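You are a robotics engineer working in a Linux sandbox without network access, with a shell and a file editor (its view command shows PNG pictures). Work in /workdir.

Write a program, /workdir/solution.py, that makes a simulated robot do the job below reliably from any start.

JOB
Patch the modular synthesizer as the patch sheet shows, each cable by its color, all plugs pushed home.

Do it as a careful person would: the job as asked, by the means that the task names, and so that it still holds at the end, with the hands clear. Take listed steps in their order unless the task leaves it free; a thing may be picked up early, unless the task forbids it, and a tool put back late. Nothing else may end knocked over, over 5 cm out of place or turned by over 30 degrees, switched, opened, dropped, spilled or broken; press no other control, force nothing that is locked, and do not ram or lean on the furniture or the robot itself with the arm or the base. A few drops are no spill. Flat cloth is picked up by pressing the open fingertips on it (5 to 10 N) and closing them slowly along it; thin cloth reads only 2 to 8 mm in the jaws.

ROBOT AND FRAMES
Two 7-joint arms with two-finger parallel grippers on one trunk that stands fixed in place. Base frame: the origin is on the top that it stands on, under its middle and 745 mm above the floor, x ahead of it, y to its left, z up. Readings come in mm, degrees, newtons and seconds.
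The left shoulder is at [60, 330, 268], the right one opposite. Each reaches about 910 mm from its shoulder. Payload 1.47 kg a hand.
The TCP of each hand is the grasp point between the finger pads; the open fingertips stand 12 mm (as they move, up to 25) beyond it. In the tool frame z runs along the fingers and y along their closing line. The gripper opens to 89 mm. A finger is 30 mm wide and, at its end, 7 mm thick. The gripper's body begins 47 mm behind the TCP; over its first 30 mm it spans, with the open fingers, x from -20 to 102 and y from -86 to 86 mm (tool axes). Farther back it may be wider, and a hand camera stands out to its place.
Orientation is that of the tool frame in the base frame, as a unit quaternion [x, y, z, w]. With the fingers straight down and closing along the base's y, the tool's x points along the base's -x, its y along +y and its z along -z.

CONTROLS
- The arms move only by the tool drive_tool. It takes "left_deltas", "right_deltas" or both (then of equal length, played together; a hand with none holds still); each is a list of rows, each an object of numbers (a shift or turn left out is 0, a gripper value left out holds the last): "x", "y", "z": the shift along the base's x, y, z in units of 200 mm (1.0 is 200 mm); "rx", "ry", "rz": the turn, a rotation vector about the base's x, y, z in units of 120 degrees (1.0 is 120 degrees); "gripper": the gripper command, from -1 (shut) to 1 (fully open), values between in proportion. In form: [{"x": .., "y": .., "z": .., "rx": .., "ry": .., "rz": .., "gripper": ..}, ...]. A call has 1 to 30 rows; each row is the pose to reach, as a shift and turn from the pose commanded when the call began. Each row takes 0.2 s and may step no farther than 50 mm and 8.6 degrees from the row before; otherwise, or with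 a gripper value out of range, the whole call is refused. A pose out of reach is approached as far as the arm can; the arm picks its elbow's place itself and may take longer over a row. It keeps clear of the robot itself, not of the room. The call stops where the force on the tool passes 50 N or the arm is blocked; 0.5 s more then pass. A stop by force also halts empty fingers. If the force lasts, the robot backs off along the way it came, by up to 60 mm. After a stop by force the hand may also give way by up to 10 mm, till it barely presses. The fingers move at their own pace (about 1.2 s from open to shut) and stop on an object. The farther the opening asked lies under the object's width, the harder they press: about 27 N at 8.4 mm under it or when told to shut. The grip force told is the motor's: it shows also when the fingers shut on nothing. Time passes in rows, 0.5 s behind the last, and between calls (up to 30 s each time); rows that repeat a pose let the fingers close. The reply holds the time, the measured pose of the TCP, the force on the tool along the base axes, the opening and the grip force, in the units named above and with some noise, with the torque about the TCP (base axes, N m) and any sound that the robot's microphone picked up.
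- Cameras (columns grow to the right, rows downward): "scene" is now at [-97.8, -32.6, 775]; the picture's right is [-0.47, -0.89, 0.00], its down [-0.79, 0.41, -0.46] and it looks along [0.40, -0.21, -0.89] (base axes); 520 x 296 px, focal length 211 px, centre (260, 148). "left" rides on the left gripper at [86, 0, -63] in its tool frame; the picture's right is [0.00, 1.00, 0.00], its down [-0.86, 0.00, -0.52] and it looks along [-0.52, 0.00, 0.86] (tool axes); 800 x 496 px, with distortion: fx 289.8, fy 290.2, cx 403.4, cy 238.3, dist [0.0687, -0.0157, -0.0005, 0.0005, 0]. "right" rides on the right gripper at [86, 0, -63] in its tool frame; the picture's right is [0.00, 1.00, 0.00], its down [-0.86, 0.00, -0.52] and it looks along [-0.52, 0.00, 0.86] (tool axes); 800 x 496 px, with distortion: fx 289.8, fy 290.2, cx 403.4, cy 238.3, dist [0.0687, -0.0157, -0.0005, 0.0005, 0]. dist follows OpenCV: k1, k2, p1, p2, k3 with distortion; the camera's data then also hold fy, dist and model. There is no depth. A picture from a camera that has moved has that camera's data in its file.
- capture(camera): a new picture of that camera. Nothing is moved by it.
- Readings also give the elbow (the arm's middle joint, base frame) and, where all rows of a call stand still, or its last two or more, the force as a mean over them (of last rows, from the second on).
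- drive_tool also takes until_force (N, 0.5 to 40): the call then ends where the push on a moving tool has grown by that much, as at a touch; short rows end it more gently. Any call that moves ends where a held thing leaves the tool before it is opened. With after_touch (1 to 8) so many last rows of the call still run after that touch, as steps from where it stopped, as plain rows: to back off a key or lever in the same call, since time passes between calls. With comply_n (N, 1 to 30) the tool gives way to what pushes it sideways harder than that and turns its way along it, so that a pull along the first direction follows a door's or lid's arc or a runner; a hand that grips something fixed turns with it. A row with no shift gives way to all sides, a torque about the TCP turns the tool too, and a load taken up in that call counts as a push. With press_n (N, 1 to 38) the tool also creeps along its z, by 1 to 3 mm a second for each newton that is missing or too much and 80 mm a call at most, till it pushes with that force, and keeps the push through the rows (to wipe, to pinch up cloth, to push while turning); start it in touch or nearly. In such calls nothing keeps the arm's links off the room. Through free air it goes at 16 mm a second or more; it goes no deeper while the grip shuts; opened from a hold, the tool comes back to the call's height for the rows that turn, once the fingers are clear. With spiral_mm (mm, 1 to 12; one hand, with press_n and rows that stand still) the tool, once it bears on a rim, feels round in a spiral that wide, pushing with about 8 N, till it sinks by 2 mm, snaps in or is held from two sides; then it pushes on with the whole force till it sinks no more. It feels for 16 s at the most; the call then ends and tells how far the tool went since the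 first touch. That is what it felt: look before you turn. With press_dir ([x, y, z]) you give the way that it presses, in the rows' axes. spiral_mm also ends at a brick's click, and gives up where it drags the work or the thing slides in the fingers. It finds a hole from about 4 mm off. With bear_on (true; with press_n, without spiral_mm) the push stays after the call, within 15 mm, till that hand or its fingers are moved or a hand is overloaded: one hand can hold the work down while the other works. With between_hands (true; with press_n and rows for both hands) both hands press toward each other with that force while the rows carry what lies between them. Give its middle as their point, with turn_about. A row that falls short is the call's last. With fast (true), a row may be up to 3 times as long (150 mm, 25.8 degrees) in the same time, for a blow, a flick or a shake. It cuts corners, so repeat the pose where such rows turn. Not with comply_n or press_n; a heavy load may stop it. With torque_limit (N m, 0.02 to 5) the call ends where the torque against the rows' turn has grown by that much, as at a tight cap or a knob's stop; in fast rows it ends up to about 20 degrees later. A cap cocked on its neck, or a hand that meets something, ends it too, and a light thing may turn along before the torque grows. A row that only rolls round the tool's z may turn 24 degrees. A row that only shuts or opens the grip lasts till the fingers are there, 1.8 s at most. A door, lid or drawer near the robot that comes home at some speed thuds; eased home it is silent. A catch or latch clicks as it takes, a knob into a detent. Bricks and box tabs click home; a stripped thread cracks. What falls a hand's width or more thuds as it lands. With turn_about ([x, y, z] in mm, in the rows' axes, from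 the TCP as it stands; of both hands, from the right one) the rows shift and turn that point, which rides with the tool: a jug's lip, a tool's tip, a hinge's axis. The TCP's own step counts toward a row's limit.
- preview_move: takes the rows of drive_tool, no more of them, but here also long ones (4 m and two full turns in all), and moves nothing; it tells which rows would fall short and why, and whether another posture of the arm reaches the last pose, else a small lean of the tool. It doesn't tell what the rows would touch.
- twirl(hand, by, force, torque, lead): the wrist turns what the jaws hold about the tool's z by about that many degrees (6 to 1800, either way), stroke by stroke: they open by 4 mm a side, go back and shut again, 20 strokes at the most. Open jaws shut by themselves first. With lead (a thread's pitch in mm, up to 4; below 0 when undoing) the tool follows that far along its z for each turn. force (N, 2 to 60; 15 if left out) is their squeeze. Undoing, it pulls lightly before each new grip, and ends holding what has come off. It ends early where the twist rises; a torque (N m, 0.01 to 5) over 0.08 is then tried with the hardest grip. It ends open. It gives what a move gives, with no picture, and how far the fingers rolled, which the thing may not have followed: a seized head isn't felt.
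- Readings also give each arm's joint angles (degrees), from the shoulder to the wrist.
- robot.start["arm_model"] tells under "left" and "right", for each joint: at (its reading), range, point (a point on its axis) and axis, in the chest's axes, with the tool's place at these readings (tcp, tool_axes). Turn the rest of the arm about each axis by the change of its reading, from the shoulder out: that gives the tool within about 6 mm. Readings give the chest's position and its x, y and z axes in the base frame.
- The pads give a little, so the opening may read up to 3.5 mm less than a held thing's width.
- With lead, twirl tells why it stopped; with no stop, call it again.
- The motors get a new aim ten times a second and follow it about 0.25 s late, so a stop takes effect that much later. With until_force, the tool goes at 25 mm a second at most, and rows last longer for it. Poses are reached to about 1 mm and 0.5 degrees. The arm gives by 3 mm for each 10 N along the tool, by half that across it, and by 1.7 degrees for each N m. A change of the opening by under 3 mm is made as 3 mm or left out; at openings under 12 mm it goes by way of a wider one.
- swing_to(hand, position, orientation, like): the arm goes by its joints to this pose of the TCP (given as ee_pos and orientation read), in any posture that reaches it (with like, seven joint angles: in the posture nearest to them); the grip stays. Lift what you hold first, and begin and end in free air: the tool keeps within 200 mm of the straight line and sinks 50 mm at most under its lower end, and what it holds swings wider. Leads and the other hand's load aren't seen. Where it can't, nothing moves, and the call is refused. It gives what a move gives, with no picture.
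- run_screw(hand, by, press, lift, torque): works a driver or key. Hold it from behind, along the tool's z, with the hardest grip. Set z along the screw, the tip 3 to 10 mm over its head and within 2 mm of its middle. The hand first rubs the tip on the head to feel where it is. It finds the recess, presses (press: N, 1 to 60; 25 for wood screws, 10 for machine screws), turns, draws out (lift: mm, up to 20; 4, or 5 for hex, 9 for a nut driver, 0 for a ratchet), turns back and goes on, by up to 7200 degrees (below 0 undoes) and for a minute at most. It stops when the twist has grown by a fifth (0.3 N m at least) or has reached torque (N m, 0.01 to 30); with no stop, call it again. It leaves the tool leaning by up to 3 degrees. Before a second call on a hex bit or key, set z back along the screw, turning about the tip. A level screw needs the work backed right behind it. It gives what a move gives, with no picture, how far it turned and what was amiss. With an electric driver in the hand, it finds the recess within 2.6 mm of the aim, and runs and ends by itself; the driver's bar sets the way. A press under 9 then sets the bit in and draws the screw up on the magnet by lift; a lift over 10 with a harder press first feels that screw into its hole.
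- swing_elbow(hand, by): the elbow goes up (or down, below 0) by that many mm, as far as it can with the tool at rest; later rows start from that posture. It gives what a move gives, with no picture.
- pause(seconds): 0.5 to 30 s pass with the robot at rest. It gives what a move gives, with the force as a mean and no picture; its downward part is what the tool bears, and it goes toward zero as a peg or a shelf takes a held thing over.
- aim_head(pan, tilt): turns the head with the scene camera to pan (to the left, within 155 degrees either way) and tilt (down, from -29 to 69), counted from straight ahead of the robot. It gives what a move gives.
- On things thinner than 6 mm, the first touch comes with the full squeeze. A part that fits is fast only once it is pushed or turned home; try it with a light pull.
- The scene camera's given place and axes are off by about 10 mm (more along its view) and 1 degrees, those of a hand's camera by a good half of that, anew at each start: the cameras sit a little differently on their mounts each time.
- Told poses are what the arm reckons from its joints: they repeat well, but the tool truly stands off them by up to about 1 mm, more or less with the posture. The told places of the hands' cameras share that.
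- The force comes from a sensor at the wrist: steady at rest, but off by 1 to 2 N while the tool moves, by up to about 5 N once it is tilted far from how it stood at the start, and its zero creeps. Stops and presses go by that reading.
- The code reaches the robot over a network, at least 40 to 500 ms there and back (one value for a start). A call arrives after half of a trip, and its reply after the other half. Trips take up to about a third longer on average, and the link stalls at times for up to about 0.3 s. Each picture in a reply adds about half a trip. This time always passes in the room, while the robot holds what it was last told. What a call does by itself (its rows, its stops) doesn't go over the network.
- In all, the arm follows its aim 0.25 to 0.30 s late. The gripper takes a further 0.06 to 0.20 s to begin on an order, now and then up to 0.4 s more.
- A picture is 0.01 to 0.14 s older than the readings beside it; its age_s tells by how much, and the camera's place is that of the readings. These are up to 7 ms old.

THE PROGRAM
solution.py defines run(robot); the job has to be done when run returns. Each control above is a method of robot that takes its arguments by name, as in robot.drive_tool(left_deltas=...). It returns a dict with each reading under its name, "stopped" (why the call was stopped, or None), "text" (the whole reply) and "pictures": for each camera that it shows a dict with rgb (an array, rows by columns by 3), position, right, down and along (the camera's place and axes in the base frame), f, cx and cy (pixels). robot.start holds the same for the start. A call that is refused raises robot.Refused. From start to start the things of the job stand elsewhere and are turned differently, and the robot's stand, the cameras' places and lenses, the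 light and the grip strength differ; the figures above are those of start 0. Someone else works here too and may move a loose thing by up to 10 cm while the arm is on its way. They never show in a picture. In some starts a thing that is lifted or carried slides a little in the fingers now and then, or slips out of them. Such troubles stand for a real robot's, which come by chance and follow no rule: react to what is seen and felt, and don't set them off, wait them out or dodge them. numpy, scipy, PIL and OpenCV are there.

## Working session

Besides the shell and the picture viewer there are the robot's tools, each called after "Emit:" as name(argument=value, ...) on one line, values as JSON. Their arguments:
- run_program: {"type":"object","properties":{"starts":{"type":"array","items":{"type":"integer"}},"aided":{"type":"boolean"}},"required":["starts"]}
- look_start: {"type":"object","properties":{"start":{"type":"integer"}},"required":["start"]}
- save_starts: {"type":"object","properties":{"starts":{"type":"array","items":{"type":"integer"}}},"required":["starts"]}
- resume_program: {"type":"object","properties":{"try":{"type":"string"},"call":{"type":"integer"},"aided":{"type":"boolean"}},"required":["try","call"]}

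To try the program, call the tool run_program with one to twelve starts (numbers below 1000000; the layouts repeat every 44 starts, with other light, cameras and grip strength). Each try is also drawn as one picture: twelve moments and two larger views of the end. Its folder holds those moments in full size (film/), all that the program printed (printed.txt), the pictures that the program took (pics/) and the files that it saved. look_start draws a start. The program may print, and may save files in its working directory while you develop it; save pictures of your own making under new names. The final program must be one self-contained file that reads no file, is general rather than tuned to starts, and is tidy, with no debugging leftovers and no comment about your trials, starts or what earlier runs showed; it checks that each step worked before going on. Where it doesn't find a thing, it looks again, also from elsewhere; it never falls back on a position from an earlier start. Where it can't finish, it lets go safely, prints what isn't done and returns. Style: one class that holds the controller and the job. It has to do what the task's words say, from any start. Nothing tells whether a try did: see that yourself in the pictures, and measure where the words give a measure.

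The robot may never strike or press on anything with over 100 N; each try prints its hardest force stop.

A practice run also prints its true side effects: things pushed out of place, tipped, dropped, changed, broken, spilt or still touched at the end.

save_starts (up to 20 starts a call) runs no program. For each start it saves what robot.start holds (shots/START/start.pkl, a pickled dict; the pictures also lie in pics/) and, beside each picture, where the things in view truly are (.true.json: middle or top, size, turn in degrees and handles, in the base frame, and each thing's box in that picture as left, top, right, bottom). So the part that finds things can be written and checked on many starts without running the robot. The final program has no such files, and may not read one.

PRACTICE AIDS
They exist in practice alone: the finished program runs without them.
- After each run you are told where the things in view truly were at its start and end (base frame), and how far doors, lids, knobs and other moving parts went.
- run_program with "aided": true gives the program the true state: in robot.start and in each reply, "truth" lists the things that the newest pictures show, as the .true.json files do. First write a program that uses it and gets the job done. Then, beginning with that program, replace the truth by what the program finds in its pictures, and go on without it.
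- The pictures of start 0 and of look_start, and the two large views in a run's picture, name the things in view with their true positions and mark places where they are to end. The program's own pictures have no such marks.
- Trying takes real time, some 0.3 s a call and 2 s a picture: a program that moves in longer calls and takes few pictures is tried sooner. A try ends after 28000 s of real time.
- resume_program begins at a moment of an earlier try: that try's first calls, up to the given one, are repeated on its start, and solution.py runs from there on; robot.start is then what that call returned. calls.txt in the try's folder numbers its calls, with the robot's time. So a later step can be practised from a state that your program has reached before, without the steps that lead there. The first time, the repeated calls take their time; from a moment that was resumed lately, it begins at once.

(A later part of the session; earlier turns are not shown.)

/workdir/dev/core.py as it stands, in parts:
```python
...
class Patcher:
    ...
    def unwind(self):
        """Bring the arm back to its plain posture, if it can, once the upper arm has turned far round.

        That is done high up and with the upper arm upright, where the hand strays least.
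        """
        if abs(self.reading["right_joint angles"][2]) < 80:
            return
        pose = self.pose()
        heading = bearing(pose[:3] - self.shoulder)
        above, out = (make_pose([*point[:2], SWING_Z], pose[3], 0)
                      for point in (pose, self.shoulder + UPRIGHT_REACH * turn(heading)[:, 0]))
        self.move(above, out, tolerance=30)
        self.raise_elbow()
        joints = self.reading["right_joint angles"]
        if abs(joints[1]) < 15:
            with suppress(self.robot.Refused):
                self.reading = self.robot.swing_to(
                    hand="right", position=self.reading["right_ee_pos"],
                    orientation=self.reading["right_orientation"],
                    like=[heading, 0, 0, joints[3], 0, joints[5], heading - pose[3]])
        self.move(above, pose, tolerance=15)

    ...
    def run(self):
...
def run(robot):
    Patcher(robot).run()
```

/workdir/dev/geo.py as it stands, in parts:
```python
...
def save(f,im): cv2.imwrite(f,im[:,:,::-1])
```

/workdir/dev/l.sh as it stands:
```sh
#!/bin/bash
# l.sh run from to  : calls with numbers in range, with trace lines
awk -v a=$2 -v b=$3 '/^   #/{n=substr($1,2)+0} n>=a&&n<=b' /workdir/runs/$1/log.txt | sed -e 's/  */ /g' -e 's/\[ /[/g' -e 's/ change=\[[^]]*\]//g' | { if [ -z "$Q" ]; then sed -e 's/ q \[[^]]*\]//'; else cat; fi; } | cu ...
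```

```bash
cd /workdir; Q=1 W=330 dev/l.sh 032_start0 0 100 | sed -e 's/F \[[^]]*\]//' -e "s/'position.*'like'/like/" -e 's/np.float64//g' | cut -c1-200
```

```text
 #1 t1 l3 [519.1 -25.9 380.6] [179.9 0. 0.1]  o 88.7 q [24, 27, 23, 57, -10, 97, -137] 
 #2 t5 l12 [331.4 399.6 399.2] [-100. -0.3 -0.4]  o 88.7 q [-7, -36, -5, 120, -3, 96, -111] 
 #3 t10 r22 [271.1 -433.1 229.7] [-89.8 -0.2 -0. ]  o 88.7 q [-44, -52, 14, 156, 11, 75, 52] 
 #4 t12 r2 [275.1 -400.1 230.6] [-90. 0.2 0. ]  o 88.7 q [-41, -55, 17, 156, 14, 78, 56] 
 #5 t15 r13 [300.4 -300.3 229.8] [0.1 -0.1 -0.2]  o 88.7 q [-8, -50, 12, 155, 10, 74, -3] 
 #6 t18 r10 [308. -6.6 215.5] [-0.2 0.2 0.3]  o 88.7 q [-7, -20, 54, 130, 18, 63, 38] 
 #7 t19 r4 [274.5 54.8 230.1] [-0.2 -0.2 0. ]  o 88.7 q [-8, -14, 65, 122, 14, 64, 50] 
 #8 t20 r4 [313.1 121.1 214.5] [0.1 0. 0. ]  o 88.7 q [2, 21, 66, 107, -21, 66, 75] 
 #9 t26 r22 [268.1 110.9 230. ] [149.1 -0.1 -0.3]  o 88.7 q [-11, 43, 96, 110, -44, 79, -53] 
 #10 t29 r14 [232.7 103.8 129.6] [179.9 -59.7 -0.4]  o 88.7 q [-7, 84, 84, 96, -25, 87, -96] 
 #11 t32 r11 [230.5 69.7 505.4] [178.7 -0. -0.3]  o 88.7 q [2, 30, 105, 65, -34, 119, -88] 
 #12 t38 r22 [236.5 -464.3 504.6] [43.1 -0.2 0.3]  o 88.7 q [-96, 66, 159, 93, -36, 147, 1] 
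 #13 t40 r7 [237.9 -635. 505.8] [-0.2 0.2 -0.2]  o 88.7 q [-106, 63, 150, 76, -62, 149, 1] 
 #14 t43 r9 [379.9 -520.9 199.7] [0.1 0.1 0.1]  o 88.7 q [-105, 98, 123, 131, -73, 120, 28] 
 #15 t45 r5 [292. -552.7 185.7] [0.1 -0.2 -0. ]  o 88.7 q [-126, 100, 124, 141, -69, 118, 18] 
> unwind
 #16 t48 r10 [399.6 -655.5 419. ] [0.1 -0.1 -0. ]  o 88.7 q [-97, 62, 126, 78, -64, 127, -2] 
 #17 t50 r0 [399.3 -655.7 418.7] [0. 0.1 0. ]  o 88.7 q [-120, 8, 83, 84, -8, 95, -38] {'hand': 'right', 'by': 300} 
 #18 t53 r0 [399.4 -655.9 418.2] [-0.2 0.2 -0.1]  o 88.7 q [-50, 2, 6, 84, 0, 95, -43] {'hand': 'right', like: [(-43.82829015582157), 0, 0, 83.7, 0, 95.4, (-43.94288213501772)]} 
 #19 t55 r10 [292.1 -552.3 185.9] [0.3 -0.2 0.1]  o 88.7 q [-43, -27, -1, 150, 0, 57, -44] 
 #20 t59 r16 [308. -7.8 215.2] [0.3 -0.2 0.1]  o 88.7 q [-25, -34, 67, 129, 34, 69, 24] 
 #21 t61 r4 [275.1 55.5 230. ] [-0.3 0.2 -0. ]  o 88.7 q [-27, -33, 76, 120, 34, 72, 34] 
 #22 t63 r4 [311.8 120.7 215.1] [-0.1 -0.2 -0.2]  o 88.7 q [-52, -35, 98, 105, 36, 73, 36] 
 #23 t68 r22 [268.7 110.7 230.7] [149.1 0.2 -0.1]  o 88.7 q [-51, -8, 112, 112, 8, 65, -91] 
 #24 t72 r14 [233.1 104.2 129.6] [179.6 -60.3 -0.4]  o 88.7 q [-102, -45, 139, 92, 58, 112, -156] 
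 #25 t75 r11 [229.8 69.3 505.2] [179. 0.1 -0.1]  o 88.7 q [-60, -4, 123, 67, 3, 111, -115] 
> elbow
 #26 t76 r0 [229.8 69.3 505.4] [179. 0. 0.]  o 88.7 q [-60, -4, 123, 67, 4, 111, -115] {'hand': 'right', 'by': 300} 
time_s: 75.6
left_ee_pos: [331.1, 399.7, 399.3]
left_orientation: [-0.643, 0.766, 0.001, -0.003]
left_contact_force: [0.3, 0.2, 0.0]
left_ft_torque: [-0.03, 0.04, -0.01]
left_opening: 88.7
left_gripper_force: 0.1
left_joint angles: [-6.9, -35.8, -4.6, 120.1, -2.7, 96.0, -110.9]
left_elbow: [-68.0, 318.9, 535.8]
right_ee_pos: [229.8, 69.3, 505.4]
right_orientation: [0.009, 1.0, 0.0, 0.0]
right_cont
 #27 t81 r22 [237.1 -464.3 504.8] [43. 0.3 -0.2]  o 88.7 q [-116, 59, 155, 96, -32, 137, -17] 
 #28 t84 r7 [237.9 -634.9 504.4] [0.2 -0. 0.3]  o 88.7 q [-123, 54, 138, 78, -49, 135, -10] 
 #29 t87 r9 [378.9 -520.7 200. ] [-0.1 -0.2 -0.1]  o 88.7 q [-119, 75, 116, 133, -61, 97, 20] 
 #30 t88 r5 [292.2 -553.1 184.7] [-0.1 0.1 0.2]  o 88.7 q [-136, 84, 119, 142, -62, 102, 11] 
> unwind
 #31 t91 r10 [399. -655.2 420.8] [0. 0.1 0. ]  o 88.7 q [-105, 51, 116, 79, -52, 117, -7] 
 #32 t93 r0 [398.9 -655.3 420.6] [-0.1 -0. -0.2]  o 88.7 q [-122, 14, 90, 83, -14, 97, -33] {'hand': 'right', 'by': 300} 
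 #33 t95 r0 [398.8 -656.1 420.8] [-0.1 0.2 -0.2]  o 88.7 q [-56, 2, 12, 83, -1, 95, -43] {'hand': 'right', like: [(-43.85499191102917), 0, 0, 83.3, 0, 96.6, (-43.740629915717925)]} 
 #34 t98 r10 [291.9 -552.5 184.3] [-0.1 0. 0.2]  o 88.7 q [-55, -27, 11, 150, 6, 57, -49] 
> elbow at top
 #35 t99 r0 [291.9 -552.4 184.5] [-0.1 -0.1 0.2]  o 88.7 q [-55, -27, 11, 150, 6, 57, -49] {'hand': 'right', 'by': 300} 
 #36 t100 r0 [291.9 -552.4 184.4] [-0.1 -0.1 0.2]  o 88.7 q [-55, -27, 11, 150, 6, 57, -49] {'hand': 'right', 'by': 300} 
time_s: 99.8
left_ee_pos: [331.1, 399.7, 399.3]
left_orientation: [-0.643, 0.766, 0.001, -0.003]
left_contact_force: [0.3, 0.1, -0.1]
left_ft_torque: [-0.02, 0.05, 0.0]
left_opening: 88.7
left_gripper_force: 0.1
left_joint angles: [-6.9, -35.8, -4.7, 120.1, -2.7, 96.0, -110.9]
left_elbow: [-67.9, 318.8, 535.9]
right_ee_pos: [291.9, -552.4, 184.4]
right_orientation: [1.0, -0.001, 0.001, -0.002]
rig
 #37 t102 r8 [280. -760.7 184.6] [-0.1 -0.1 0.2]  o 88.7 q [-62, 5, -1, 118, 0, 57, -63] 
 #38 t107 r22 [265.6 -747.2 230.6] [-140.2 0.1 -0.2]  o 88.7 q [-59, -1, -4, 117, 0, 64, 76] 
 #39 t111 r14 [233.5 -739.9 130.3] [-170.7 -59.9 0.6]  o 88.7 q [-49, 29, 5, 107, -46, 91, 147] 
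 #40 t116 r22 [264.8 -749.4 229.4] [-81.2 0.1 -0.1]  o 88.7 q [-60, 0, -4, 117, 0, 63, 17] 
 #41 t119 r14 [280.2 -760. 185.3] [-0.1 -0.3 0.1]  o 88.7 q [-58, 5, -5, 118, 1, 57, -64] 
> unwind
 #42 t123 r14 [289.2 -300.4 184.7] [-0.1 0.1 -0.2]  o 88.7 q [-26, -56, 29, 162, 25, 72, -16] 
 #43 t126 r13 [280.4 130.4 184.9] [-0.1 0.1 -0.1]  o 88.7 q [-47, -44, 95, 109, 46, 74, 33] 
 #44 t128 r8 [264.3 92.8 420.6] [-0.1 -0.2 0.2]  o 88.7 q [-42, -30, 78, 82, 30, 102, 42] 
 #45 t129 r0 [263.6 93.1 420.3] [-0. -0.1 0.1]  o 88.7 q [-37, -14, 88, 83, 14, 97, 53] {'hand': 'right', 'by': 300} 
 #46 t132 r0 [263.4 92.7 420. ] [-0.1 -0.1 0.3]  o 88.7 q [43, 1, 22, 84, 0, 94, 65] {'hand': 'right', like: [(64.41890157302844), 0, 0, 83.4, 0, 96.6, (64.53360768507223)]} 
 #47 t134 r8 [280.6 130.2 184.9] [-0.2 0.2 -0.5]  o 88.7 q [44, 11, 22, 111, -5, 59, 68] 
 #48 t140 r22 [265.7 114.5 230.3] [141.9 -0.4 0. ]  o 88.7 q [37, 4, 29, 112, -2, 64, -75] 
 #49 t143 r15 [232.4 104. 130.3] [179.3 -59.8 -0.1]  o 88.7 q [26, 39, 28, 96, 28, 88, -136] 
 #50 t148 r22 [265.6 117.3 229.6] [89.4 0.2 -0.1]  o 88.7 q [39, 5, 28, 111, -3, 64, -22] 
 #51 t152 r15 [280.4 129.6 184.9] [0.2 -0.1 -0. ]  o 88.7 q [42, 11, 24, 112, -5, 58, 68] 
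> unwind
 #52 t155 r13 [299.3 -300. 270.3] [-0.2 0. 0.2]  o 88.7 q [24, -50, -12, 149, -9, 81, 18] 
 #53 t159 r14 [280.2 -760.1 184.6] [-0.1 -0.2 -0.2]  o 88.7 q [41, -35, -93, 116, -38, 67, -35] 
 #54 t161 r7 [274.6 -748.5 420.1] [-0. 0.3 -0.1]  o 88.7 q [43, -24, -83, 82, -25, 100, -44] 
 #55 t162 r0 [274.4 -748.5 419.9] [-0. 0.3 -0.1]  o 88.7 q [40, -14, -90, 83, -15, 97, -52] {'hand': 'right', 'by': 300} 
 #56 t165 r0 [274.4 -748.5 419.7] [0.2 0.3 -0.1]  o 88.7 q [-40, 2, -24, 84, 0, 95, -63] {'hand': 'right', like: [(-62.888735706546754), 0, 0, 82.9, 0, 97.1, (-62.77460255058608)]} 
 #57 t167 r7 [279.9 -760. 184.5] [-0.5 -0. -0.1]  o 88.7 q [-39, 6, -24, 118, 3, 56, -64] 
 #58 t172 r22 [265.6 -748.1 230.2] [-140.4 -0.2 -0.2]  o 88.7 q [-39, -1, -25, 117, -1, 64, 77] 
 #59 t175 r14 [232.8 -739.3 130.3] [-170. -60.1 -0.1]  o 88.7 q [-28, 30, -18, 108, -38, 85, 141] 
 #60 t180 r22 [265.3 -749.5 229.7] [-88.5 -0.1 0.2]  o 88.7 q [-38, -1, -26, 117, 0, 63, 25] 
 #61 t184 r15 [280.1 -760. 184.8] [-0.2 0.2 -0.1]  o 88.7 q [-38, 6, -26, 118, 3, 57, -65] 
> unwind
 #62 t188 r14 [289.6 -300.6 184.9] [0.2 -0.1 0.1]  o 88.7 q [-12, -52, 18, 163, 15, 68, -7] 
 #63 t191 r13 [280.3 130.7 185.5] [-0.1 -0.1 0. ]  o 88.7 q [-53, -25, 109, 111, 27, 63, 45] 
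 #64 t193 r8 [263. 94.2 419.2] [-0.1 -0. -0.1]  o 88.7 q [-39, -9, 95, 84, 9, 96, 58] 
 #65 t194 r0 [263.2 94.2 419.6] [-0.1 0.1 -0.1]  o 88.7 q [-39, -9, 96, 83, 9, 96, 58] {'hand': 'right', 'by': 300} 
 #66 t197 r0 [263.4 94.6 419.7] [-0.3 0.1 -0. ]  o 88.7 q [34, 2, 32, 84, -1, 95, 65] {'hand': 'right', like: [(64.44355546841713), 0, 0, 83.4, 0, 95.8, (64.55814710383758)]} 
 #67 t199 r7 [279.7 129.9 185.2] [0.2 0.1 0. ]  o 88.7 q [35, 12, 31, 112, -7, 58, 69] 
 #68 t204 r22 [265.8 114.2 230.2] [141.7 -0.4 -0.2]  o 88.7 q [28, 4, 38, 112, -3, 64, -74] 
 #69 t208 r15 [231.8 104. 129.5] [179.3 -59.9 -0.1]  o 88.7 q [18, 42, 38, 97, 23, 86, -132] 
 #70 t213 r22 [266. 117.6 230.5] [89.4 0.3 0.2]  o 88.7 q [30, 6, 37, 111, -4, 65, -21] 
 #71 t216 r15 [280. 129.1 185.2] [0.2 -0.2 -0.1]  o 88.7 q [35, 11, 31, 112, -7, 58, 70] 
> unwind
 #72 t220 r13 [300. -299.6 269.3] [-0.2 -0.1 -0.1]  o 88.7 q [17, -49, -7, 149, -5, 80, 13] 
 #73 t224 r14 [280.1 -759.7 185.6] [-0.1 0.2 0.1]  o 88.7 q [45, -20, -102, 117, -23, 61, -46] 
 #74 t226 r7 [274.4 -748.1 419.8] [-0.1 -0. -0.2]  o 88.7 q [38, -12, -90, 84, -12, 96, -54] 
 #75 t228 r0 [274.6 -747.9 419.8] [0. 0. -0.2]  o 88.7 q [48, -4, -108, 84, -4, 95, -60] {'hand': 'right', 'by': 300} 
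 #76 t230 r0 [274.8 -747.5 419.3] [-0. 0.1 -0.2]  o 88.7 q [-54, 1, -9, 84, 0, 95, -63] {'hand': 'right', like: [(-62.87766608694275), 0, 0, 83.8, 0, 94.9, (-62.7633034054586)]} 
 #77 t233 r7 [279.5 -760.4 186.8] [0. 0.2 0. ]  o 88.7 q [-52, 5, -11, 118, 1, 57, -64] 
 #78 t238 r22 [265.6 -747.4 230.1] [-140.5 -0.3 0.2]  o 88.7 q [-50, -1, -13, 118, 0, 63, 77] 
 #79 t242 r14 [233.1 -740.2 129.7] [-170. -59.8 -0.3]  o 88.7 q [-40, 29, -5, 107, -43, 88, 144] 
 #80 t247 r22 [265.5 -750.2 229.7] [-81.4 0.2 0.3]  o 88.7 q [-51, 0, -13, 117, 0, 63, 17] 
 #81 t250 r14 [279.8 -759.5 185.1] [-0.1 -0.2 0. ]  o 88.7 q [-49, 5, -14, 118, 2, 57, -64] 
> unwind
 #82 t254 r14 [289.9 -300.5 185.1] [0.3 -0.1 -0. ]  o 88.7 q [-23, -55, 27, 162, 23, 71, -14] 
 #83 t257 r13 [279.6 130.5 184.6] [-0.2 -0. -0.3]  o 88.7 q [-48, -40, 97, 109, 42, 71, 35] 
 #84 t260 r8 [263.3 93.4 420.4] [-0.2 0.1 0.3]  o 88.7 q [-41, -27, 80, 83, 28, 101, 44] 
 #85 t261 r0 [263.5 93.6 420.2] [-0.2 0.1 0.3]  o 88.7 q [-37, -9, 94, 84, 9, 95, 58] {'hand': 'right', 'by': 300} 
 #86 t264 r0 [263.8 93.4 420.8] [-0.3 0.2 0.5]  o 88.7 q [32, 1, 33, 84, 0, 95, 65] {'hand': 'right', like: [(64.50478774006719), 0, 0, 83.8, 0, 95.3, (64.73396848992975)]} 
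 #87 t266 r8 [279.6 131.1 184.2] [-0.2 0.1 -0.3]  o 88.7 q [34, 12, 32, 112, -8, 59, 70] 
 #88 t271 r22 [265.5 113.8 230.1] [141.8 -0.2 -0.2]  o 88.7 q [27, 4, 40, 112, -3, 64, -74] 
 #89 t275 r15 [231.9 104.1 129.8] [179.1 -60.2 0. ]  o 88.7 q [17, 43, 39, 96, 22, 86, -132] 
 #90 t280 r22 [265.6 116.6 230.3] [96.6 0.3 0. ]  o 88.7 q [29, 6, 38, 111, -4, 65, -28] 
 #91 t284 r16 [279.9 129.9 184.6] [0.3 -0.1 -0.1]  o 88.7 q [34, 12, 32, 112, -7, 58, 70] 
> unwind
 #92 t287 r13 [300.1 -300.4 270.1] [-0.1 -0.1 0.1]  o 88.7 q [15, -49, -6, 149, -4, 80, 12] 
```

```bash
cd /workdir; sed -i 's/if abs(joints\[1\]) < 15:/if abs(joints[1]) < 25:/' dev/core.py; cp dev/core.py dev/core_v13.py; cp dev/core.py solution.py; python3 -c "import solution"; awk 'length>110' solution.py | wc -l; python3 -m pyflakes solution.py 2>&1 | head; grep -n "open(\|print(" solution.py
```

```text
0
python3.13: No module named pyflakes
1438:            print(f"Setback: {trouble}.")
1443:                print(f"Setback: {trouble}.")
1465:            print("Not done: no cable is patched.")
1477:                print("All cables are patched and pushed home.")
1479:        print("Not done: the patch hasn't passed its last check.")
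1482:                print(f"Not done: the {colour} cable isn't home in {JACK_NAMES[jack]}.")
```

Emit:
run_program(starts=[32,33,34,35,36,37])

```text
start 32: the program ran to its end; ended at 1111 s after 668 calls; force stops 0; side effects: none; picture: runs/033_start32/film.png
truly, at the start (base frame, mm): red synth cable middle [320.0, 36.0, 11.0]; red synth plug middle [210.0, 23.0, 14.0], turned -92.0 degrees; yellow synth cable middle [297.0, -556.0, 11.0]; yellow synth plug middle [189.0, -534.0, 14.0], turned -92.0 degrees; yellow synth plug middle [187.0, -568.0, 14.0], turned -92.0 degrees; green synth cable middle [322.0, 104.0, 11.0]; blue synth cable middle [294.0, -623.0, 11.0]; blue synth plug middle [186.0, -602.0, 14.0], turned -92.0 degrees; blue synth plug middle [185.0, -636.0, 14.0], turned -92.0 degrees; pink synth cable middle [317.0, -32.0, 11.0]; pink synth plug middle [209.0, -11.0, 14.0], turned -92.0 degrees; pink synth plug middle [207.0, -45.0, 14.0], turned -92.0 degrees; patch sheet middle [569.0, -183.0, 133.0], turned -89.0 degrees; modular synthesizer middle [262.0, -292.0, 38.0], turned -92.0 degrees; synth kit board middle [288.0, -260.0, 5.0], turned -92.0 degrees
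truly, at the end (base frame, mm): red synth cable middle [256.0, -272.0, 86.0]; red synth plug middle [253.0, -308.0, 65.0], turned -88.0 degrees; red synth plug middle [255.0, -276.0, 65.0], turned 85.0 degrees; yellow synth cable middle [267.0, -391.0, 74.0]; yellow synth plug middle [252.0, -340.0, 65.0], turned -67.0 degrees; yellow synth plug middle [248.0, -436.0, 65.0], turned 85.0 degrees; green synth cable middle [249.0, -425.0, 73.0]; green synth plug middle [250.0, -404.0, 65.0], turned -62.0 degrees; green synth plug middle [204.0, -450.0, 65.0], turned 48.0 degrees; blue synth cable middle [256.0, -253.0, 87.0]; blue synth plug middle [258.0, -180.0, 65.0], turned 78.0 degrees; blue synth plug middle [209.0, -322.0, 65.0], turned 68.0 degrees; pink synth cable middle [245.0, -233.0, 95.0]; pink synth plug middle [261.0, -116.0, 65.0], turned 58.0 degrees; pink synth plug middle [251.0, -372.0, 65.0], turned -105.0 degrees; synth kit board middle [288.0, -260.0, 5.0], turned -92.0 degrees
truly, parts that move: piano eighth octave c key slides from 0 (shut) to 10 (open) mm: -0 at the start, -0 to -0 on the way, -0 at the end; piano seventh octave b key slides from 0 (shut) to 10 (open) mm: -0 at the start, -0 to -0 on the way, -0 at the end; piano seventh octave a key slides from 0 (shut) to 10 (open) mm: -0 at the start, -0 to -0 on the way, -0 at the end; piano seventh octave g key slides from 0 (shut) to 10 (open) mm: -0 at the start, -0 to -0 on the way, -0 at the end; piano seventh octave a sharp key slides from 0 (shut) to 10 (open) mm: -0 at the start, -0 to -0 on the way, -0 at the end; piano seventh octave g sharp key slides from 0 (shut) to 10 (open) mm: -0 at the start, -0 to -0 on the way, -0 at the end; piano seventh octave f key slides from 0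 (shut) to 10 (open) mm: -0 at the start, -0 to -0 on the way, -0 at the end; piano seventh octave f sharp key slides from 0 (shut) to 10 (open) mm: -0 at the start, -0 to -0 on the way, -0 at the end
All cables are patched and pushed home.

start 33: the program ran to its end; ended at 1311 s after 690 calls; force stops 0; side effects: none; picture: runs/033_start33/film.png
truly, at the start (base frame, mm): red synth cable middle [284.0, 52.0, 11.0]; yellow synth cable middle [315.0, -539.0, 11.0]; yellow synth plug middle [205.0, -528.0, 14.0], turned -87.0 degrees; yellow synth plug middle [207.0, -562.0, 14.0], turned -87.0 degrees; green synth cable middle [280.0, 120.0, 11.0]; blue synth cable middle [319.0, -607.0, 11.0]; blue synth plug middle [209.0, -596.0, 14.0], turned -87.0 degrees; blue synth plug middle [211.0, -629.0, 14.0], turned -87.0 degrees; pink synth cable middle [287.0, -16.0, 11.0]; patch sheet middle [582.0, -192.0, 133.0], turned -89.0 degrees; synth kit board middle [279.0, -245.0, 5.0], turned -87.0 degrees; modular synthesizer middle [256.0, -280.0, 38.0], turned -87.0 degrees
truly, at the end (base frame, mm): red synth cable middle [277.0, -293.0, 83.0]; red synth plug middle [247.0, -264.0, 65.0], turned 109.0 degrees; red synth plug middle [249.0, -296.0, 65.0], turned 114.0 degrees; yellow synth cable middle [255.0, -377.0, 76.0]; yellow synth plug middle [251.0, -328.0, 65.0], turned -61.0 degrees; yellow synth plug middle [256.0, -424.0, 65.0], turned 107.0 degrees; green synth cable middle [256.0, -412.0, 74.0]; green synth plug middle [254.0, -392.0, 65.0], turned -60.0 degrees; green synth plug middle [213.0, -442.0, 65.0], turned 70.0 degrees; blue synth cable middle [197.0, -237.0, 83.0]; blue synth plug middle [206.0,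 -314.0, 65.0], turned 102.0 degrees; blue synth plug middle [242.0, -168.0, 65.0], turned -84.0 degrees; pink synth cable middle [231.0, -230.0, 87.0]; pink synth plug middle [239.0, -104.0, 65.0], turned 103.0 degrees; pink synth plug middle [252.0, -360.0, 65.0], turned -117.0 degrees; synth kit board middle [279.0, -245.0, 5.0], turned -87.0 degrees
truly, parts that move: piano eighth octave c key slides from 0 (shut) to 10 (open) mm: -0 at the start, -0 to -0 on the way, -0 at the end; piano seventh octave b key slides from 0 (shut) to 10 (open) mm: -0 at the start, -0 to -0 on the way, -0 at the end; piano seventh octave a key slides from 0 (shut) to 10 (open) mm: -0 at the start, -0 to -0 on the way, -0 at the end; piano seventh octave g key slides from 0 (shut) to 10 (open) mm: -0 at the start, -0 to -0 on the way, -0 at the end; piano seventh octave a sharp key slides from 0 (shut) to 10 (open) mm: -0 at the start, -0 to -0 on the way, -0 at the end; piano seventh octave g sharp key slides from 0 (shut) to 10 (open) mm: -0 at the start, -0 to -0 on the way, -0 at the end; piano seventh octave f key slides from 0 (shut) to 10 (open) mm: -0 at the start, -0 to -0 on the way, -0 at the end; piano seventh octave e key slides from 0 (shut) to 10 (open) mm: -0 at the start, -0 to -0 on the way, -0 at the end
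All cables are patched and pushed home.

start 34: the program ran to its end; ended at 1249 s after 729 calls; force stops 0; side effects: none; picture: runs/033_start34/film.png
truly, at the start (base frame, mm): red synth cable middle [309.0, -23.0, 11.0]; yellow synth cable middle [300.0, -615.0, 11.0]; yellow synth plug middle [191.0, -596.0, 14.0], turned -91.0 degrees; yellow synth plug middle [191.0, -630.0, 14.0], turned -91.0 degrees; green synth cable middle [309.0, 45.0, 11.0]; blue synth cable middle [299.0, -683.0, 11.0]; blue synth plug middle [190.0, -664.0, 14.0], turned -91.0 degrees; blue synth plug middle [190.0, -698.0, 14.0], turned -91.0 degrees; pink synth cable middle [307.0, -91.0, 11.0]; patch sheet middle [573.0, -250.0, 133.0], turned -88.0 degrees; yellow band t-shirt middle [312.0, 258.0, 35.0], its own corners (two of the hem, then the upper outer ends) [[354.0, 285.0, 1.0], [314.0, 248.0, 1.0], [199.0, 285.0, 1.0], [282.0, 294.0, 1.0]], the middle of its top edge [280.0, 279.0, 59.0], 16% lying open; synth kit board middle [284.0, -320.0, 5.0], turned -91.0 degrees; modular synthesizer middle [259.0, -352.0, 38.0], turned -91.0 degrees
truly, at the end (base frame, mm): red synth cable middle [285.0, -352.0, 77.0]; red synth plug middle [251.0, -336.0, 65.0], turned 83.0 degrees; red synth plug middle [250.0, -368.0, 65.0], turned 109.0 degrees; yellow synth cable middle [255.0, -432.0, 76.0]; yellow synth plug middle [250.0, -400.0, 65.0], turned -73.0 degrees; yellow synth plug middle [248.0, -496.0, 65.0], turned 88.0 degrees; green synth cable middle [235.0, -479.0, 75.0]; green synth plug middle [249.0, -464.0, 65.0], turned -81.0 degrees; green synth plug middle [204.0, -511.0, 65.0], turned 53.0 degrees; blue synth cable middle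 [246.0, -323.0, 81.0]; blue synth plug middle [252.0, -240.0, 65.0], turned 85.0 degrees; blue synth plug middle [206.0, -383.0, 65.0], turned 92.0 degrees; pink synth cable middle [231.0, -303.0, 97.0]; pink synth plug middle [253.0, -176.0, 65.0], turned 80.0 degrees; pink synth plug middle [249.0, -432.0, 65.0], turned -115.0 degrees; synth kit board middle [284.0, -320.0, 5.0], turned -91.0 degrees
truly, parts that move: piano eighth octave c key slides from 0 (shut) to 10 (open) mm: -0 at the start, -0 to -0 on the way, -0 at the end; piano seventh octave b key slides from 0 (shut) to 10 (open) mm: -0 at the start, -0 to -0 on the way, -0 at the end; piano seventh octave a key slides from 0 (shut) to 10 (open) mm: -0 at the start, -0 to -0 on the way, -0 at the end; piano seventh octave g key slides from 0 (shut) to 10 (open) mm: -0 at the start, -0 to -0 on the way, -0 at the end; piano seventh octave f key slides from 0 (shut) to 10 (open) mm: -0 at the start, -0 to -0 on the way, -0 at the end; piano seventh octave e key slides from 0 (shut) to 10 (open) mm: -0 at the start, -0 to -0 on the way, -0 at the end; piano seventh octave d key slides from 0 (shut) to 10 (open) mm: -0 at the start, -0 to -0 on the way, -0 at the end; piano seventh octave d sharp key slides from 0 (shut) to 10 (open) mm: -0 at the start, -0 to -0 on the way, -0 at the end
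All cables are patched and pushed home.

start 35: the program ran to its end; ended at 1512 s after 760 calls; force stops 0; side effects: none; picture: runs/033_start35/film.png
truly, at the start (base frame, mm): red synth cable middle [290.0, 44.0, 11.0]; yellow synth cable middle [321.0, -548.0, 11.0]; yellow synth plug middle [211.0, -536.0, 14.0], turned -87.0 degrees; yellow synth plug middle [212.0, -570.0, 14.0], turned -87.0 degrees; green synth cable middle [286.0, 112.0, 11.0]; blue synth cable middle [324.0, -616.0, 11.0]; blue synth plug middle [214.0, -604.0, 14.0], turned -87.0 degrees; blue synth plug middle [216.0, -638.0, 14.0], turned -87.0 degrees; pink synth cable middle [293.0, -24.0, 11.0]; patch sheet middle [562.0, -179.0, 133.0], turned -92.0 degrees; synth kit board middle [285.0, -254.0, 5.0], turned -87.0 degrees; modular synthesizer middle [262.0, -288.0, 38.0], turned -87.0 degrees; yellow band t-shirt middle [312.0, 308.0, 35.0], its own corners (two of the hem, then the upper outer ends) [[354.0, 335.0, 1.0], [314.0, 298.0, 1.0], [199.0, 335.0, 1.0], [282.0, 344.0, 1.0]], the middle of its top edge [280.0, 329.0, 59.0], 16% lying open
truly, at the end (base frame, mm): red synth cable middle [243.0, -260.0, 88.0]; red synth plug middle [254.0, -305.0, 65.0], turned -87.0 degrees; red synth plug middle [252.0, -273.0, 65.0], turned 91.0 degrees; yellow synth cable middle [271.0, -386.0, 77.0]; yellow synth plug middle [256.0, -337.0, 65.0], turned -56.0 degrees; green synth cable middle [264.0, -434.0, 74.0]; green synth plug middle [259.0, -401.0, 65.0], turned -65.0 degrees; green synth plug middle [218.0, -451.0, 65.0], turned 72.0 degrees; blue synth cable middle [207.0, -251.0, 85.0]; blue synth plug middle [211.0, -323.0, 65.0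], turned -79.0 degrees; blue synth plug middle [247.0, -177.0, 65.0], turned 102.0 degrees; pink synth cable middle [232.0, -239.0, 93.0]; pink synth plug middle [243.0, -113.0, 65.0], turned 97.0 degrees; pink synth plug middle [257.0, -369.0, 65.0], turned -100.0 degrees; synth kit board middle [285.0, -254.0, 5.0], turned -87.0 degrees; modular synthesizer middle [261.0, -288.0, 38.0], turned -87.0 degrees
truly, parts that move: piano eighth octave c key slides from 0 (shut) to 10 (open) mm: -0 at the start, -0 to -0 on the way, -0 at the end; piano seventh octave b key slides from 0 (shut) to 10 (open) mm: -0 at the start, -0 to -0 on the way, -0 at the end; piano seventh octave a key slides from 0 (shut) to 10 (open) mm: -0 at the start, -0 to -0 on the way, -0 at the end; piano seventh octave g key slides from 0 (shut) to 10 (open) mm: -0 at the start, -0 to -0 on the way, -0 at the end; piano seventh octave a sharp key slides from 0 (shut) to 10 (open) mm: -0 at the start, -0 to -0 on the way, -0 at the end; piano seventh octave g sharp key slides from 0 (shut) to 10 (open) mm: -0 at the start, -0 to -0 on the way, -0 at the end; piano seventh octave f key slides from 0 (shut) to 10 (open) mm: -0 at the start, -0 to -0 on the way, -0 at the end; piano seventh octave f sharp key slides from 0 (shut) to 10 (open) mm: -0 at the start, -0 to -0 on the way, -0 at the end
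Setback: the plug in OSCILLATOR RAMP isn't home.
Setback: the plug in OSCILLATOR RAMP isn't home.
All cables are patched and pushed home.

start 36: the program ran to its end; ended at 1155 s after 666 calls; force stops 0; side effects: none; picture: runs/033_start36/film.png
truly, at the start (base frame, mm): red synth cable middle [294.0, 40.0, 11.0]; red synth plug middle [184.0, 53.0, 14.0], turned -88.0 degrees; red synth plug middle [185.0, 20.0, 14.0], turned -88.0 degrees; yellow synth cable middle [311.0, -552.0, 11.0]; yellow synth plug middle [201.0, -538.0, 14.0], turned -88.0 degrees; yellow synth plug middle [202.0, -572.0, 14.0], turned -88.0 degrees; green synth cable middle [292.0, 108.0, 11.0]; green synth plug middle [182.0, 121.0, 14.0], turned -88.0 degrees; green synth plug middle [183.0, 87.0, 14.0], turned -88.0 degrees; blue synth cable middle [312.0, -620.0, 11.0]; blue synth plug middle [203.0, -606.0, 14.0], turned -88.0 degrees; blue synth plug middle [204.0, -640.0, 14.0], turned -88.0 degrees; pink synth cable middle [296.0, -29.0, 11.0]; pink synth plug middle [186.0, -15.0, 14.0], turned -88.0 degrees; pink synth plug middle [187.0, -48.0, 14.0], turned -88.0 degrees; patch sheet middle [576.0, -121.0, 133.0], turned -93.0 degrees
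truly, at the end (base frame, mm): red synth cable middle [276.0, -287.0, 84.0]; red synth plug middle [249.0, -276.0, 65.0], turned 92.0 degrees; red synth plug middle [250.0, -308.0, 65.0], turned 115.0 degrees; yellow synth cable middle [259.0, -366.0, 73.0]; yellow synth plug middle [251.0, -340.0, 65.0], turned -78.0 degrees; green synth cable middle [187.0, -425.0, 80.0]; green synth plug middle [253.0, -404.0, 65.0], turned 154.0 degrees; blue synth cable middle [209.0, -252.0, 86.0]; blue synth plug middle [207.0, -325.0, 65.0], turned -88.0 degrees; blue synth plug middle [247.0, -180.0, 65.0], turned 82.0 degrees; pink synth cable middle [232.0, -237.0, 101.0]; pink synth plug middle [245.0, -116.0, 65.0], turned 66.0 degrees; pink synth plug middle [252.0, -372.0, 65.0], turned -117.0 degrees; synth kit board middle [282.0, -258.0, 5.0], turned -88.0 degrees; patch sheet middle [576.0, -121.0, 133.0], turned -93.0 degrees; modular synthesizer middle [258.0, -292.0, 38.0], turned -88.0 degrees
truly, parts that move: piano eighth octave c key slides from 0 (shut) to 10 (open) mm: -0 at the start, -0 to -0 on the way, -0 at the end; piano seventh octave b key slides from 0 (shut) to 10 (open) mm: -0 at the start, -0 to -0 on the way, -0 at the end; piano seventh octave a key slides from 0 (shut) to 10 (open) mm: -0 at the start, -0 to -0 on the way, -0 at the end; piano seventh octave g key slides from 0 (shut) to 10 (open) mm: -0 at the start, -0 to -0 on the way, -0 at the end
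All cables are patched and pushed home.

start 37: the program ran to its end; ended at 1091 s after 675 calls; force stops 0; side effects: none; picture: runs/033_start37/film.png
truly, at the start (base frame, mm): red synth cable middle [315.0, 31.0, 11.0]; yellow synth cable middle [293.0, -561.0, 11.0]; yellow synth plug middle [184.0, -539.0, 14.0], turned -92.0 degrees; yellow synth plug middle [183.0, -573.0, 14.0], turned -92.0 degrees; green synth cable middle [318.0, 99.0, 11.0]; blue synth cable middle [290.0, -629.0, 11.0]; blue synth plug middle [182.0, -607.0, 14.0], turned -92.0 degrees; blue synth plug middle [180.0, -641.0, 14.0], turned -92.0 degrees; pink synth cable middle [312.0, -37.0, 11.0]; patch sheet middle [560.0, -259.0, 133.0], turned -94.0 degrees; synth kit board middle [284.0, -265.0, 5.0], turned -92.0 degrees; modular synthesizer middle [258.0, -297.0, 38.0], turned -92.0 degrees
truly, at the end (base frame, mm): red synth cable middle [266.0, -293.0, 84.0]; red synth plug middle [249.0, -313.0, 65.0], turned -79.0 degrees; red synth plug middle [250.0, -281.0, 65.0], turned 110.0 degrees; yellow synth cable middle [258.0, -375.0, 78.0]; yellow synth plug middle [248.0, -345.0, 65.0], turned -68.0 degrees; yellow synth plug middle [244.0, -441.0, 65.0], turned 103.0 degrees; green synth cable middle [236.0, -422.0, 75.0]; green synth plug middle [245.0, -409.0, 65.0], turned -67.0 degrees; green synth plug middle [199.0, -455.0, 65.0], turned 69.0 degrees; blue synth cable middle [242.0, -260.0, 81.0]; blue synth plug middle [254.0, -185.0, 65.0], turned 78.0 degrees; blue synth plug middle [204.0, -327.0, 65.0], turned 90.0 degrees; pink synth cable middle [241.0, -237.0, 97.0]; pink synth plug middle [256.0, -121.0, 65.0], turned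 97.0 degrees; pink synth plug middle [246.0, -377.0, 65.0], turned -104.0 degrees; synth kit board middle [284.0, -265.0, 5.0], turned -92.0 degrees
truly, parts that move: piano eighth octave c key slides from 0 (shut) to 10 (open) mm: -0 at the start, -0 to -0 on the way, -0 at the end; piano seventh octave b key slides from 0 (shut) to 10 (open) mm: -0 at the start, -0 to -0 on the way, -0 at the end; piano seventh octave a key slides from 0 (shut) to 10 (open) mm: -0 at the start, -0 to -0 on the way, -0 at the end; piano seventh octave g key slides from 0 (shut) to 10 (open) mm: -0 at the start, -0 to -0 on the way, -0 at the end; piano seventh octave a sharp key slides from 0 (shut) to 10 (open) mm: -0 at the start, -0 to -0 on the way, -0 at the end; piano seventh octave g sharp key slides from 0 (shut) to 10 (open) mm: -0 at the start, -0 to -0 on the way, -0 at the end; piano seventh octave f key slides from 0 (shut) to 10 (open) mm: -0 at the start, -0 to -0 on the way, -0 at the end; piano seventh octave e key slides from 0 (shut) to 10 (open) mm: -0 at the start, -0 to -0 on the way, -0 at the end
All cables are patched and pushed home.
```

View /workdir/runs/033_start36/film.png

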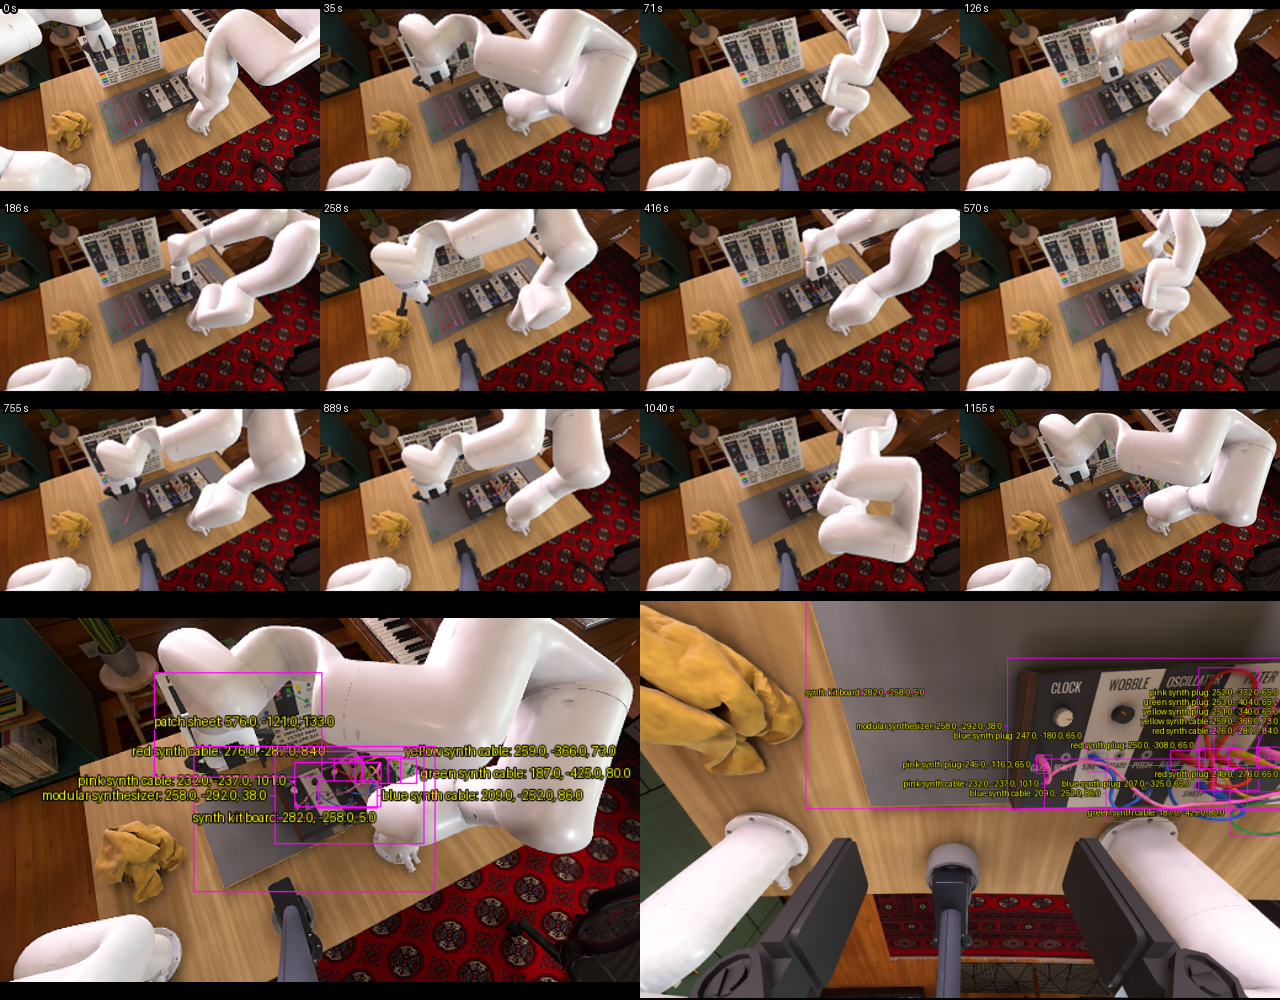

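```bash
cd /workdir; ls runs/033_start36 runs/033_start36/film; ls runs/033_start36/pics | tail -45 | grep png | tr '\n' ' '; tail -50 runs/033_start36/calls.txt | cut -c1-120
```

```text
runs/033_start36:
calls.txt
film
film.png
pics
printed.txt
solution.py

runs/033_start36/film:
00_0s.png
01_35s.png
02_71s.png
03_126s.png
04_186s.png
05_258s.png
06_416s.png
07_570s.png
08_755s.png
09_889s.png
10_1040s.png
11_1155s.png
636_right.png 638_right.png 640_right.png 664_right.png 685_right.png 687_right.png 689_right.png 691_right.png 693_right.png 695_right.png 697_right.png 699_right.png 701_right.png 703_right.png 705_right.png 708_right.png 710_right.png 712_right.png 714_right.png 716_right.png 718_right.png 720_right.png 723_right.png 617 1095.6 s drive_tool
618 1096.5 s drive_tool
619 1097.4 s drive_tool
620 1098.2 s drive_tool
621 1099.1 s drive_tool
622 1100.0 s drive_tool
623 1100.9 s drive_tool
624 1101.8 s drive_tool
625 1102.7 s drive_tool
626 1104.3 s drive_tool
627 1105.8 s drive_tool
628 1107.9 s drive_tool
629 1108.1 s capture
630 1109.5 s drive_tool
631 1109.7 s capture
632 1111.3 s drive_tool
633 1111.4 s capture
634 1112.9 s drive_tool
635 1113.0 s capture
636 1114.5 s drive_tool
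637 1114.6 s capture
638 1116.1 s drive_tool
639 1116.2 s capture
640 1117.9 s drive_tool
641 1118.0 s capture
642 1119.7 s drive_tool
643 1119.8 s capture
644 1121.2 s drive_tool
645 1121.4 s capture
646 1123.3 s drive_tool
647 1123.4 s capture
648 1125.1 s drive_tool
649 1125.2 s capture
650 1130.3 s drive_tool
651 1132.2 s drive_tool
652 1132.4 s capture
653 1134.7 s drive_tool
654 1134.9 s capture
655 1137.3 s drive_tool
656 1137.4 s capture
657 1140.0 s drive_tool
658 1140.1 s capture
659 1142.5 s drive_tool
660 1142.7 s capture
661 1149.0 s drive_tool
662 1149.1 s capture
663 1151.7 s drive_tool
664 1151.8 s capture
665 1154.4 s drive_tool
666 1154.5 s capture
```

```bash
cd /workdir; cat > dev/fin.py <<'E'
"""fin.py run... : sheet view, close-ups of the amplifier end, and top view from the final check"""
import sys,glob,re
from PIL import Image
rows=[]
for r in sys.argv[1:]:
    ps=sorted(glob.glob(f'/workdir/runs/{r}/pics/*_right.png'),key=lambda f:int(re.findall(r'(\d+)_right',f)[0]))
    ls=sorted(glob.glob(f'/workdir/runs/{r}/pics/*_left.png'))
    a=[Image.open(ls[-1]).crop((200,0,600,248)).resize((500,310))]+[Image.open(p).crop((250,130,550,316)).resize((500,310)) for p in (ps[-18],ps[-17])]
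    rows.append(a)
im=Image.new('RGB',(1500,310*len(rows)))
for i,a in enumerate(rows):
    for j,x in enumerate(a): im.paste(x,(500*j,310*i))
im.save('/workdir/tmp/m.png')
E
python3 dev/fin.py 033_start35 033_start36 033_start32
```

```text
(no output)
```

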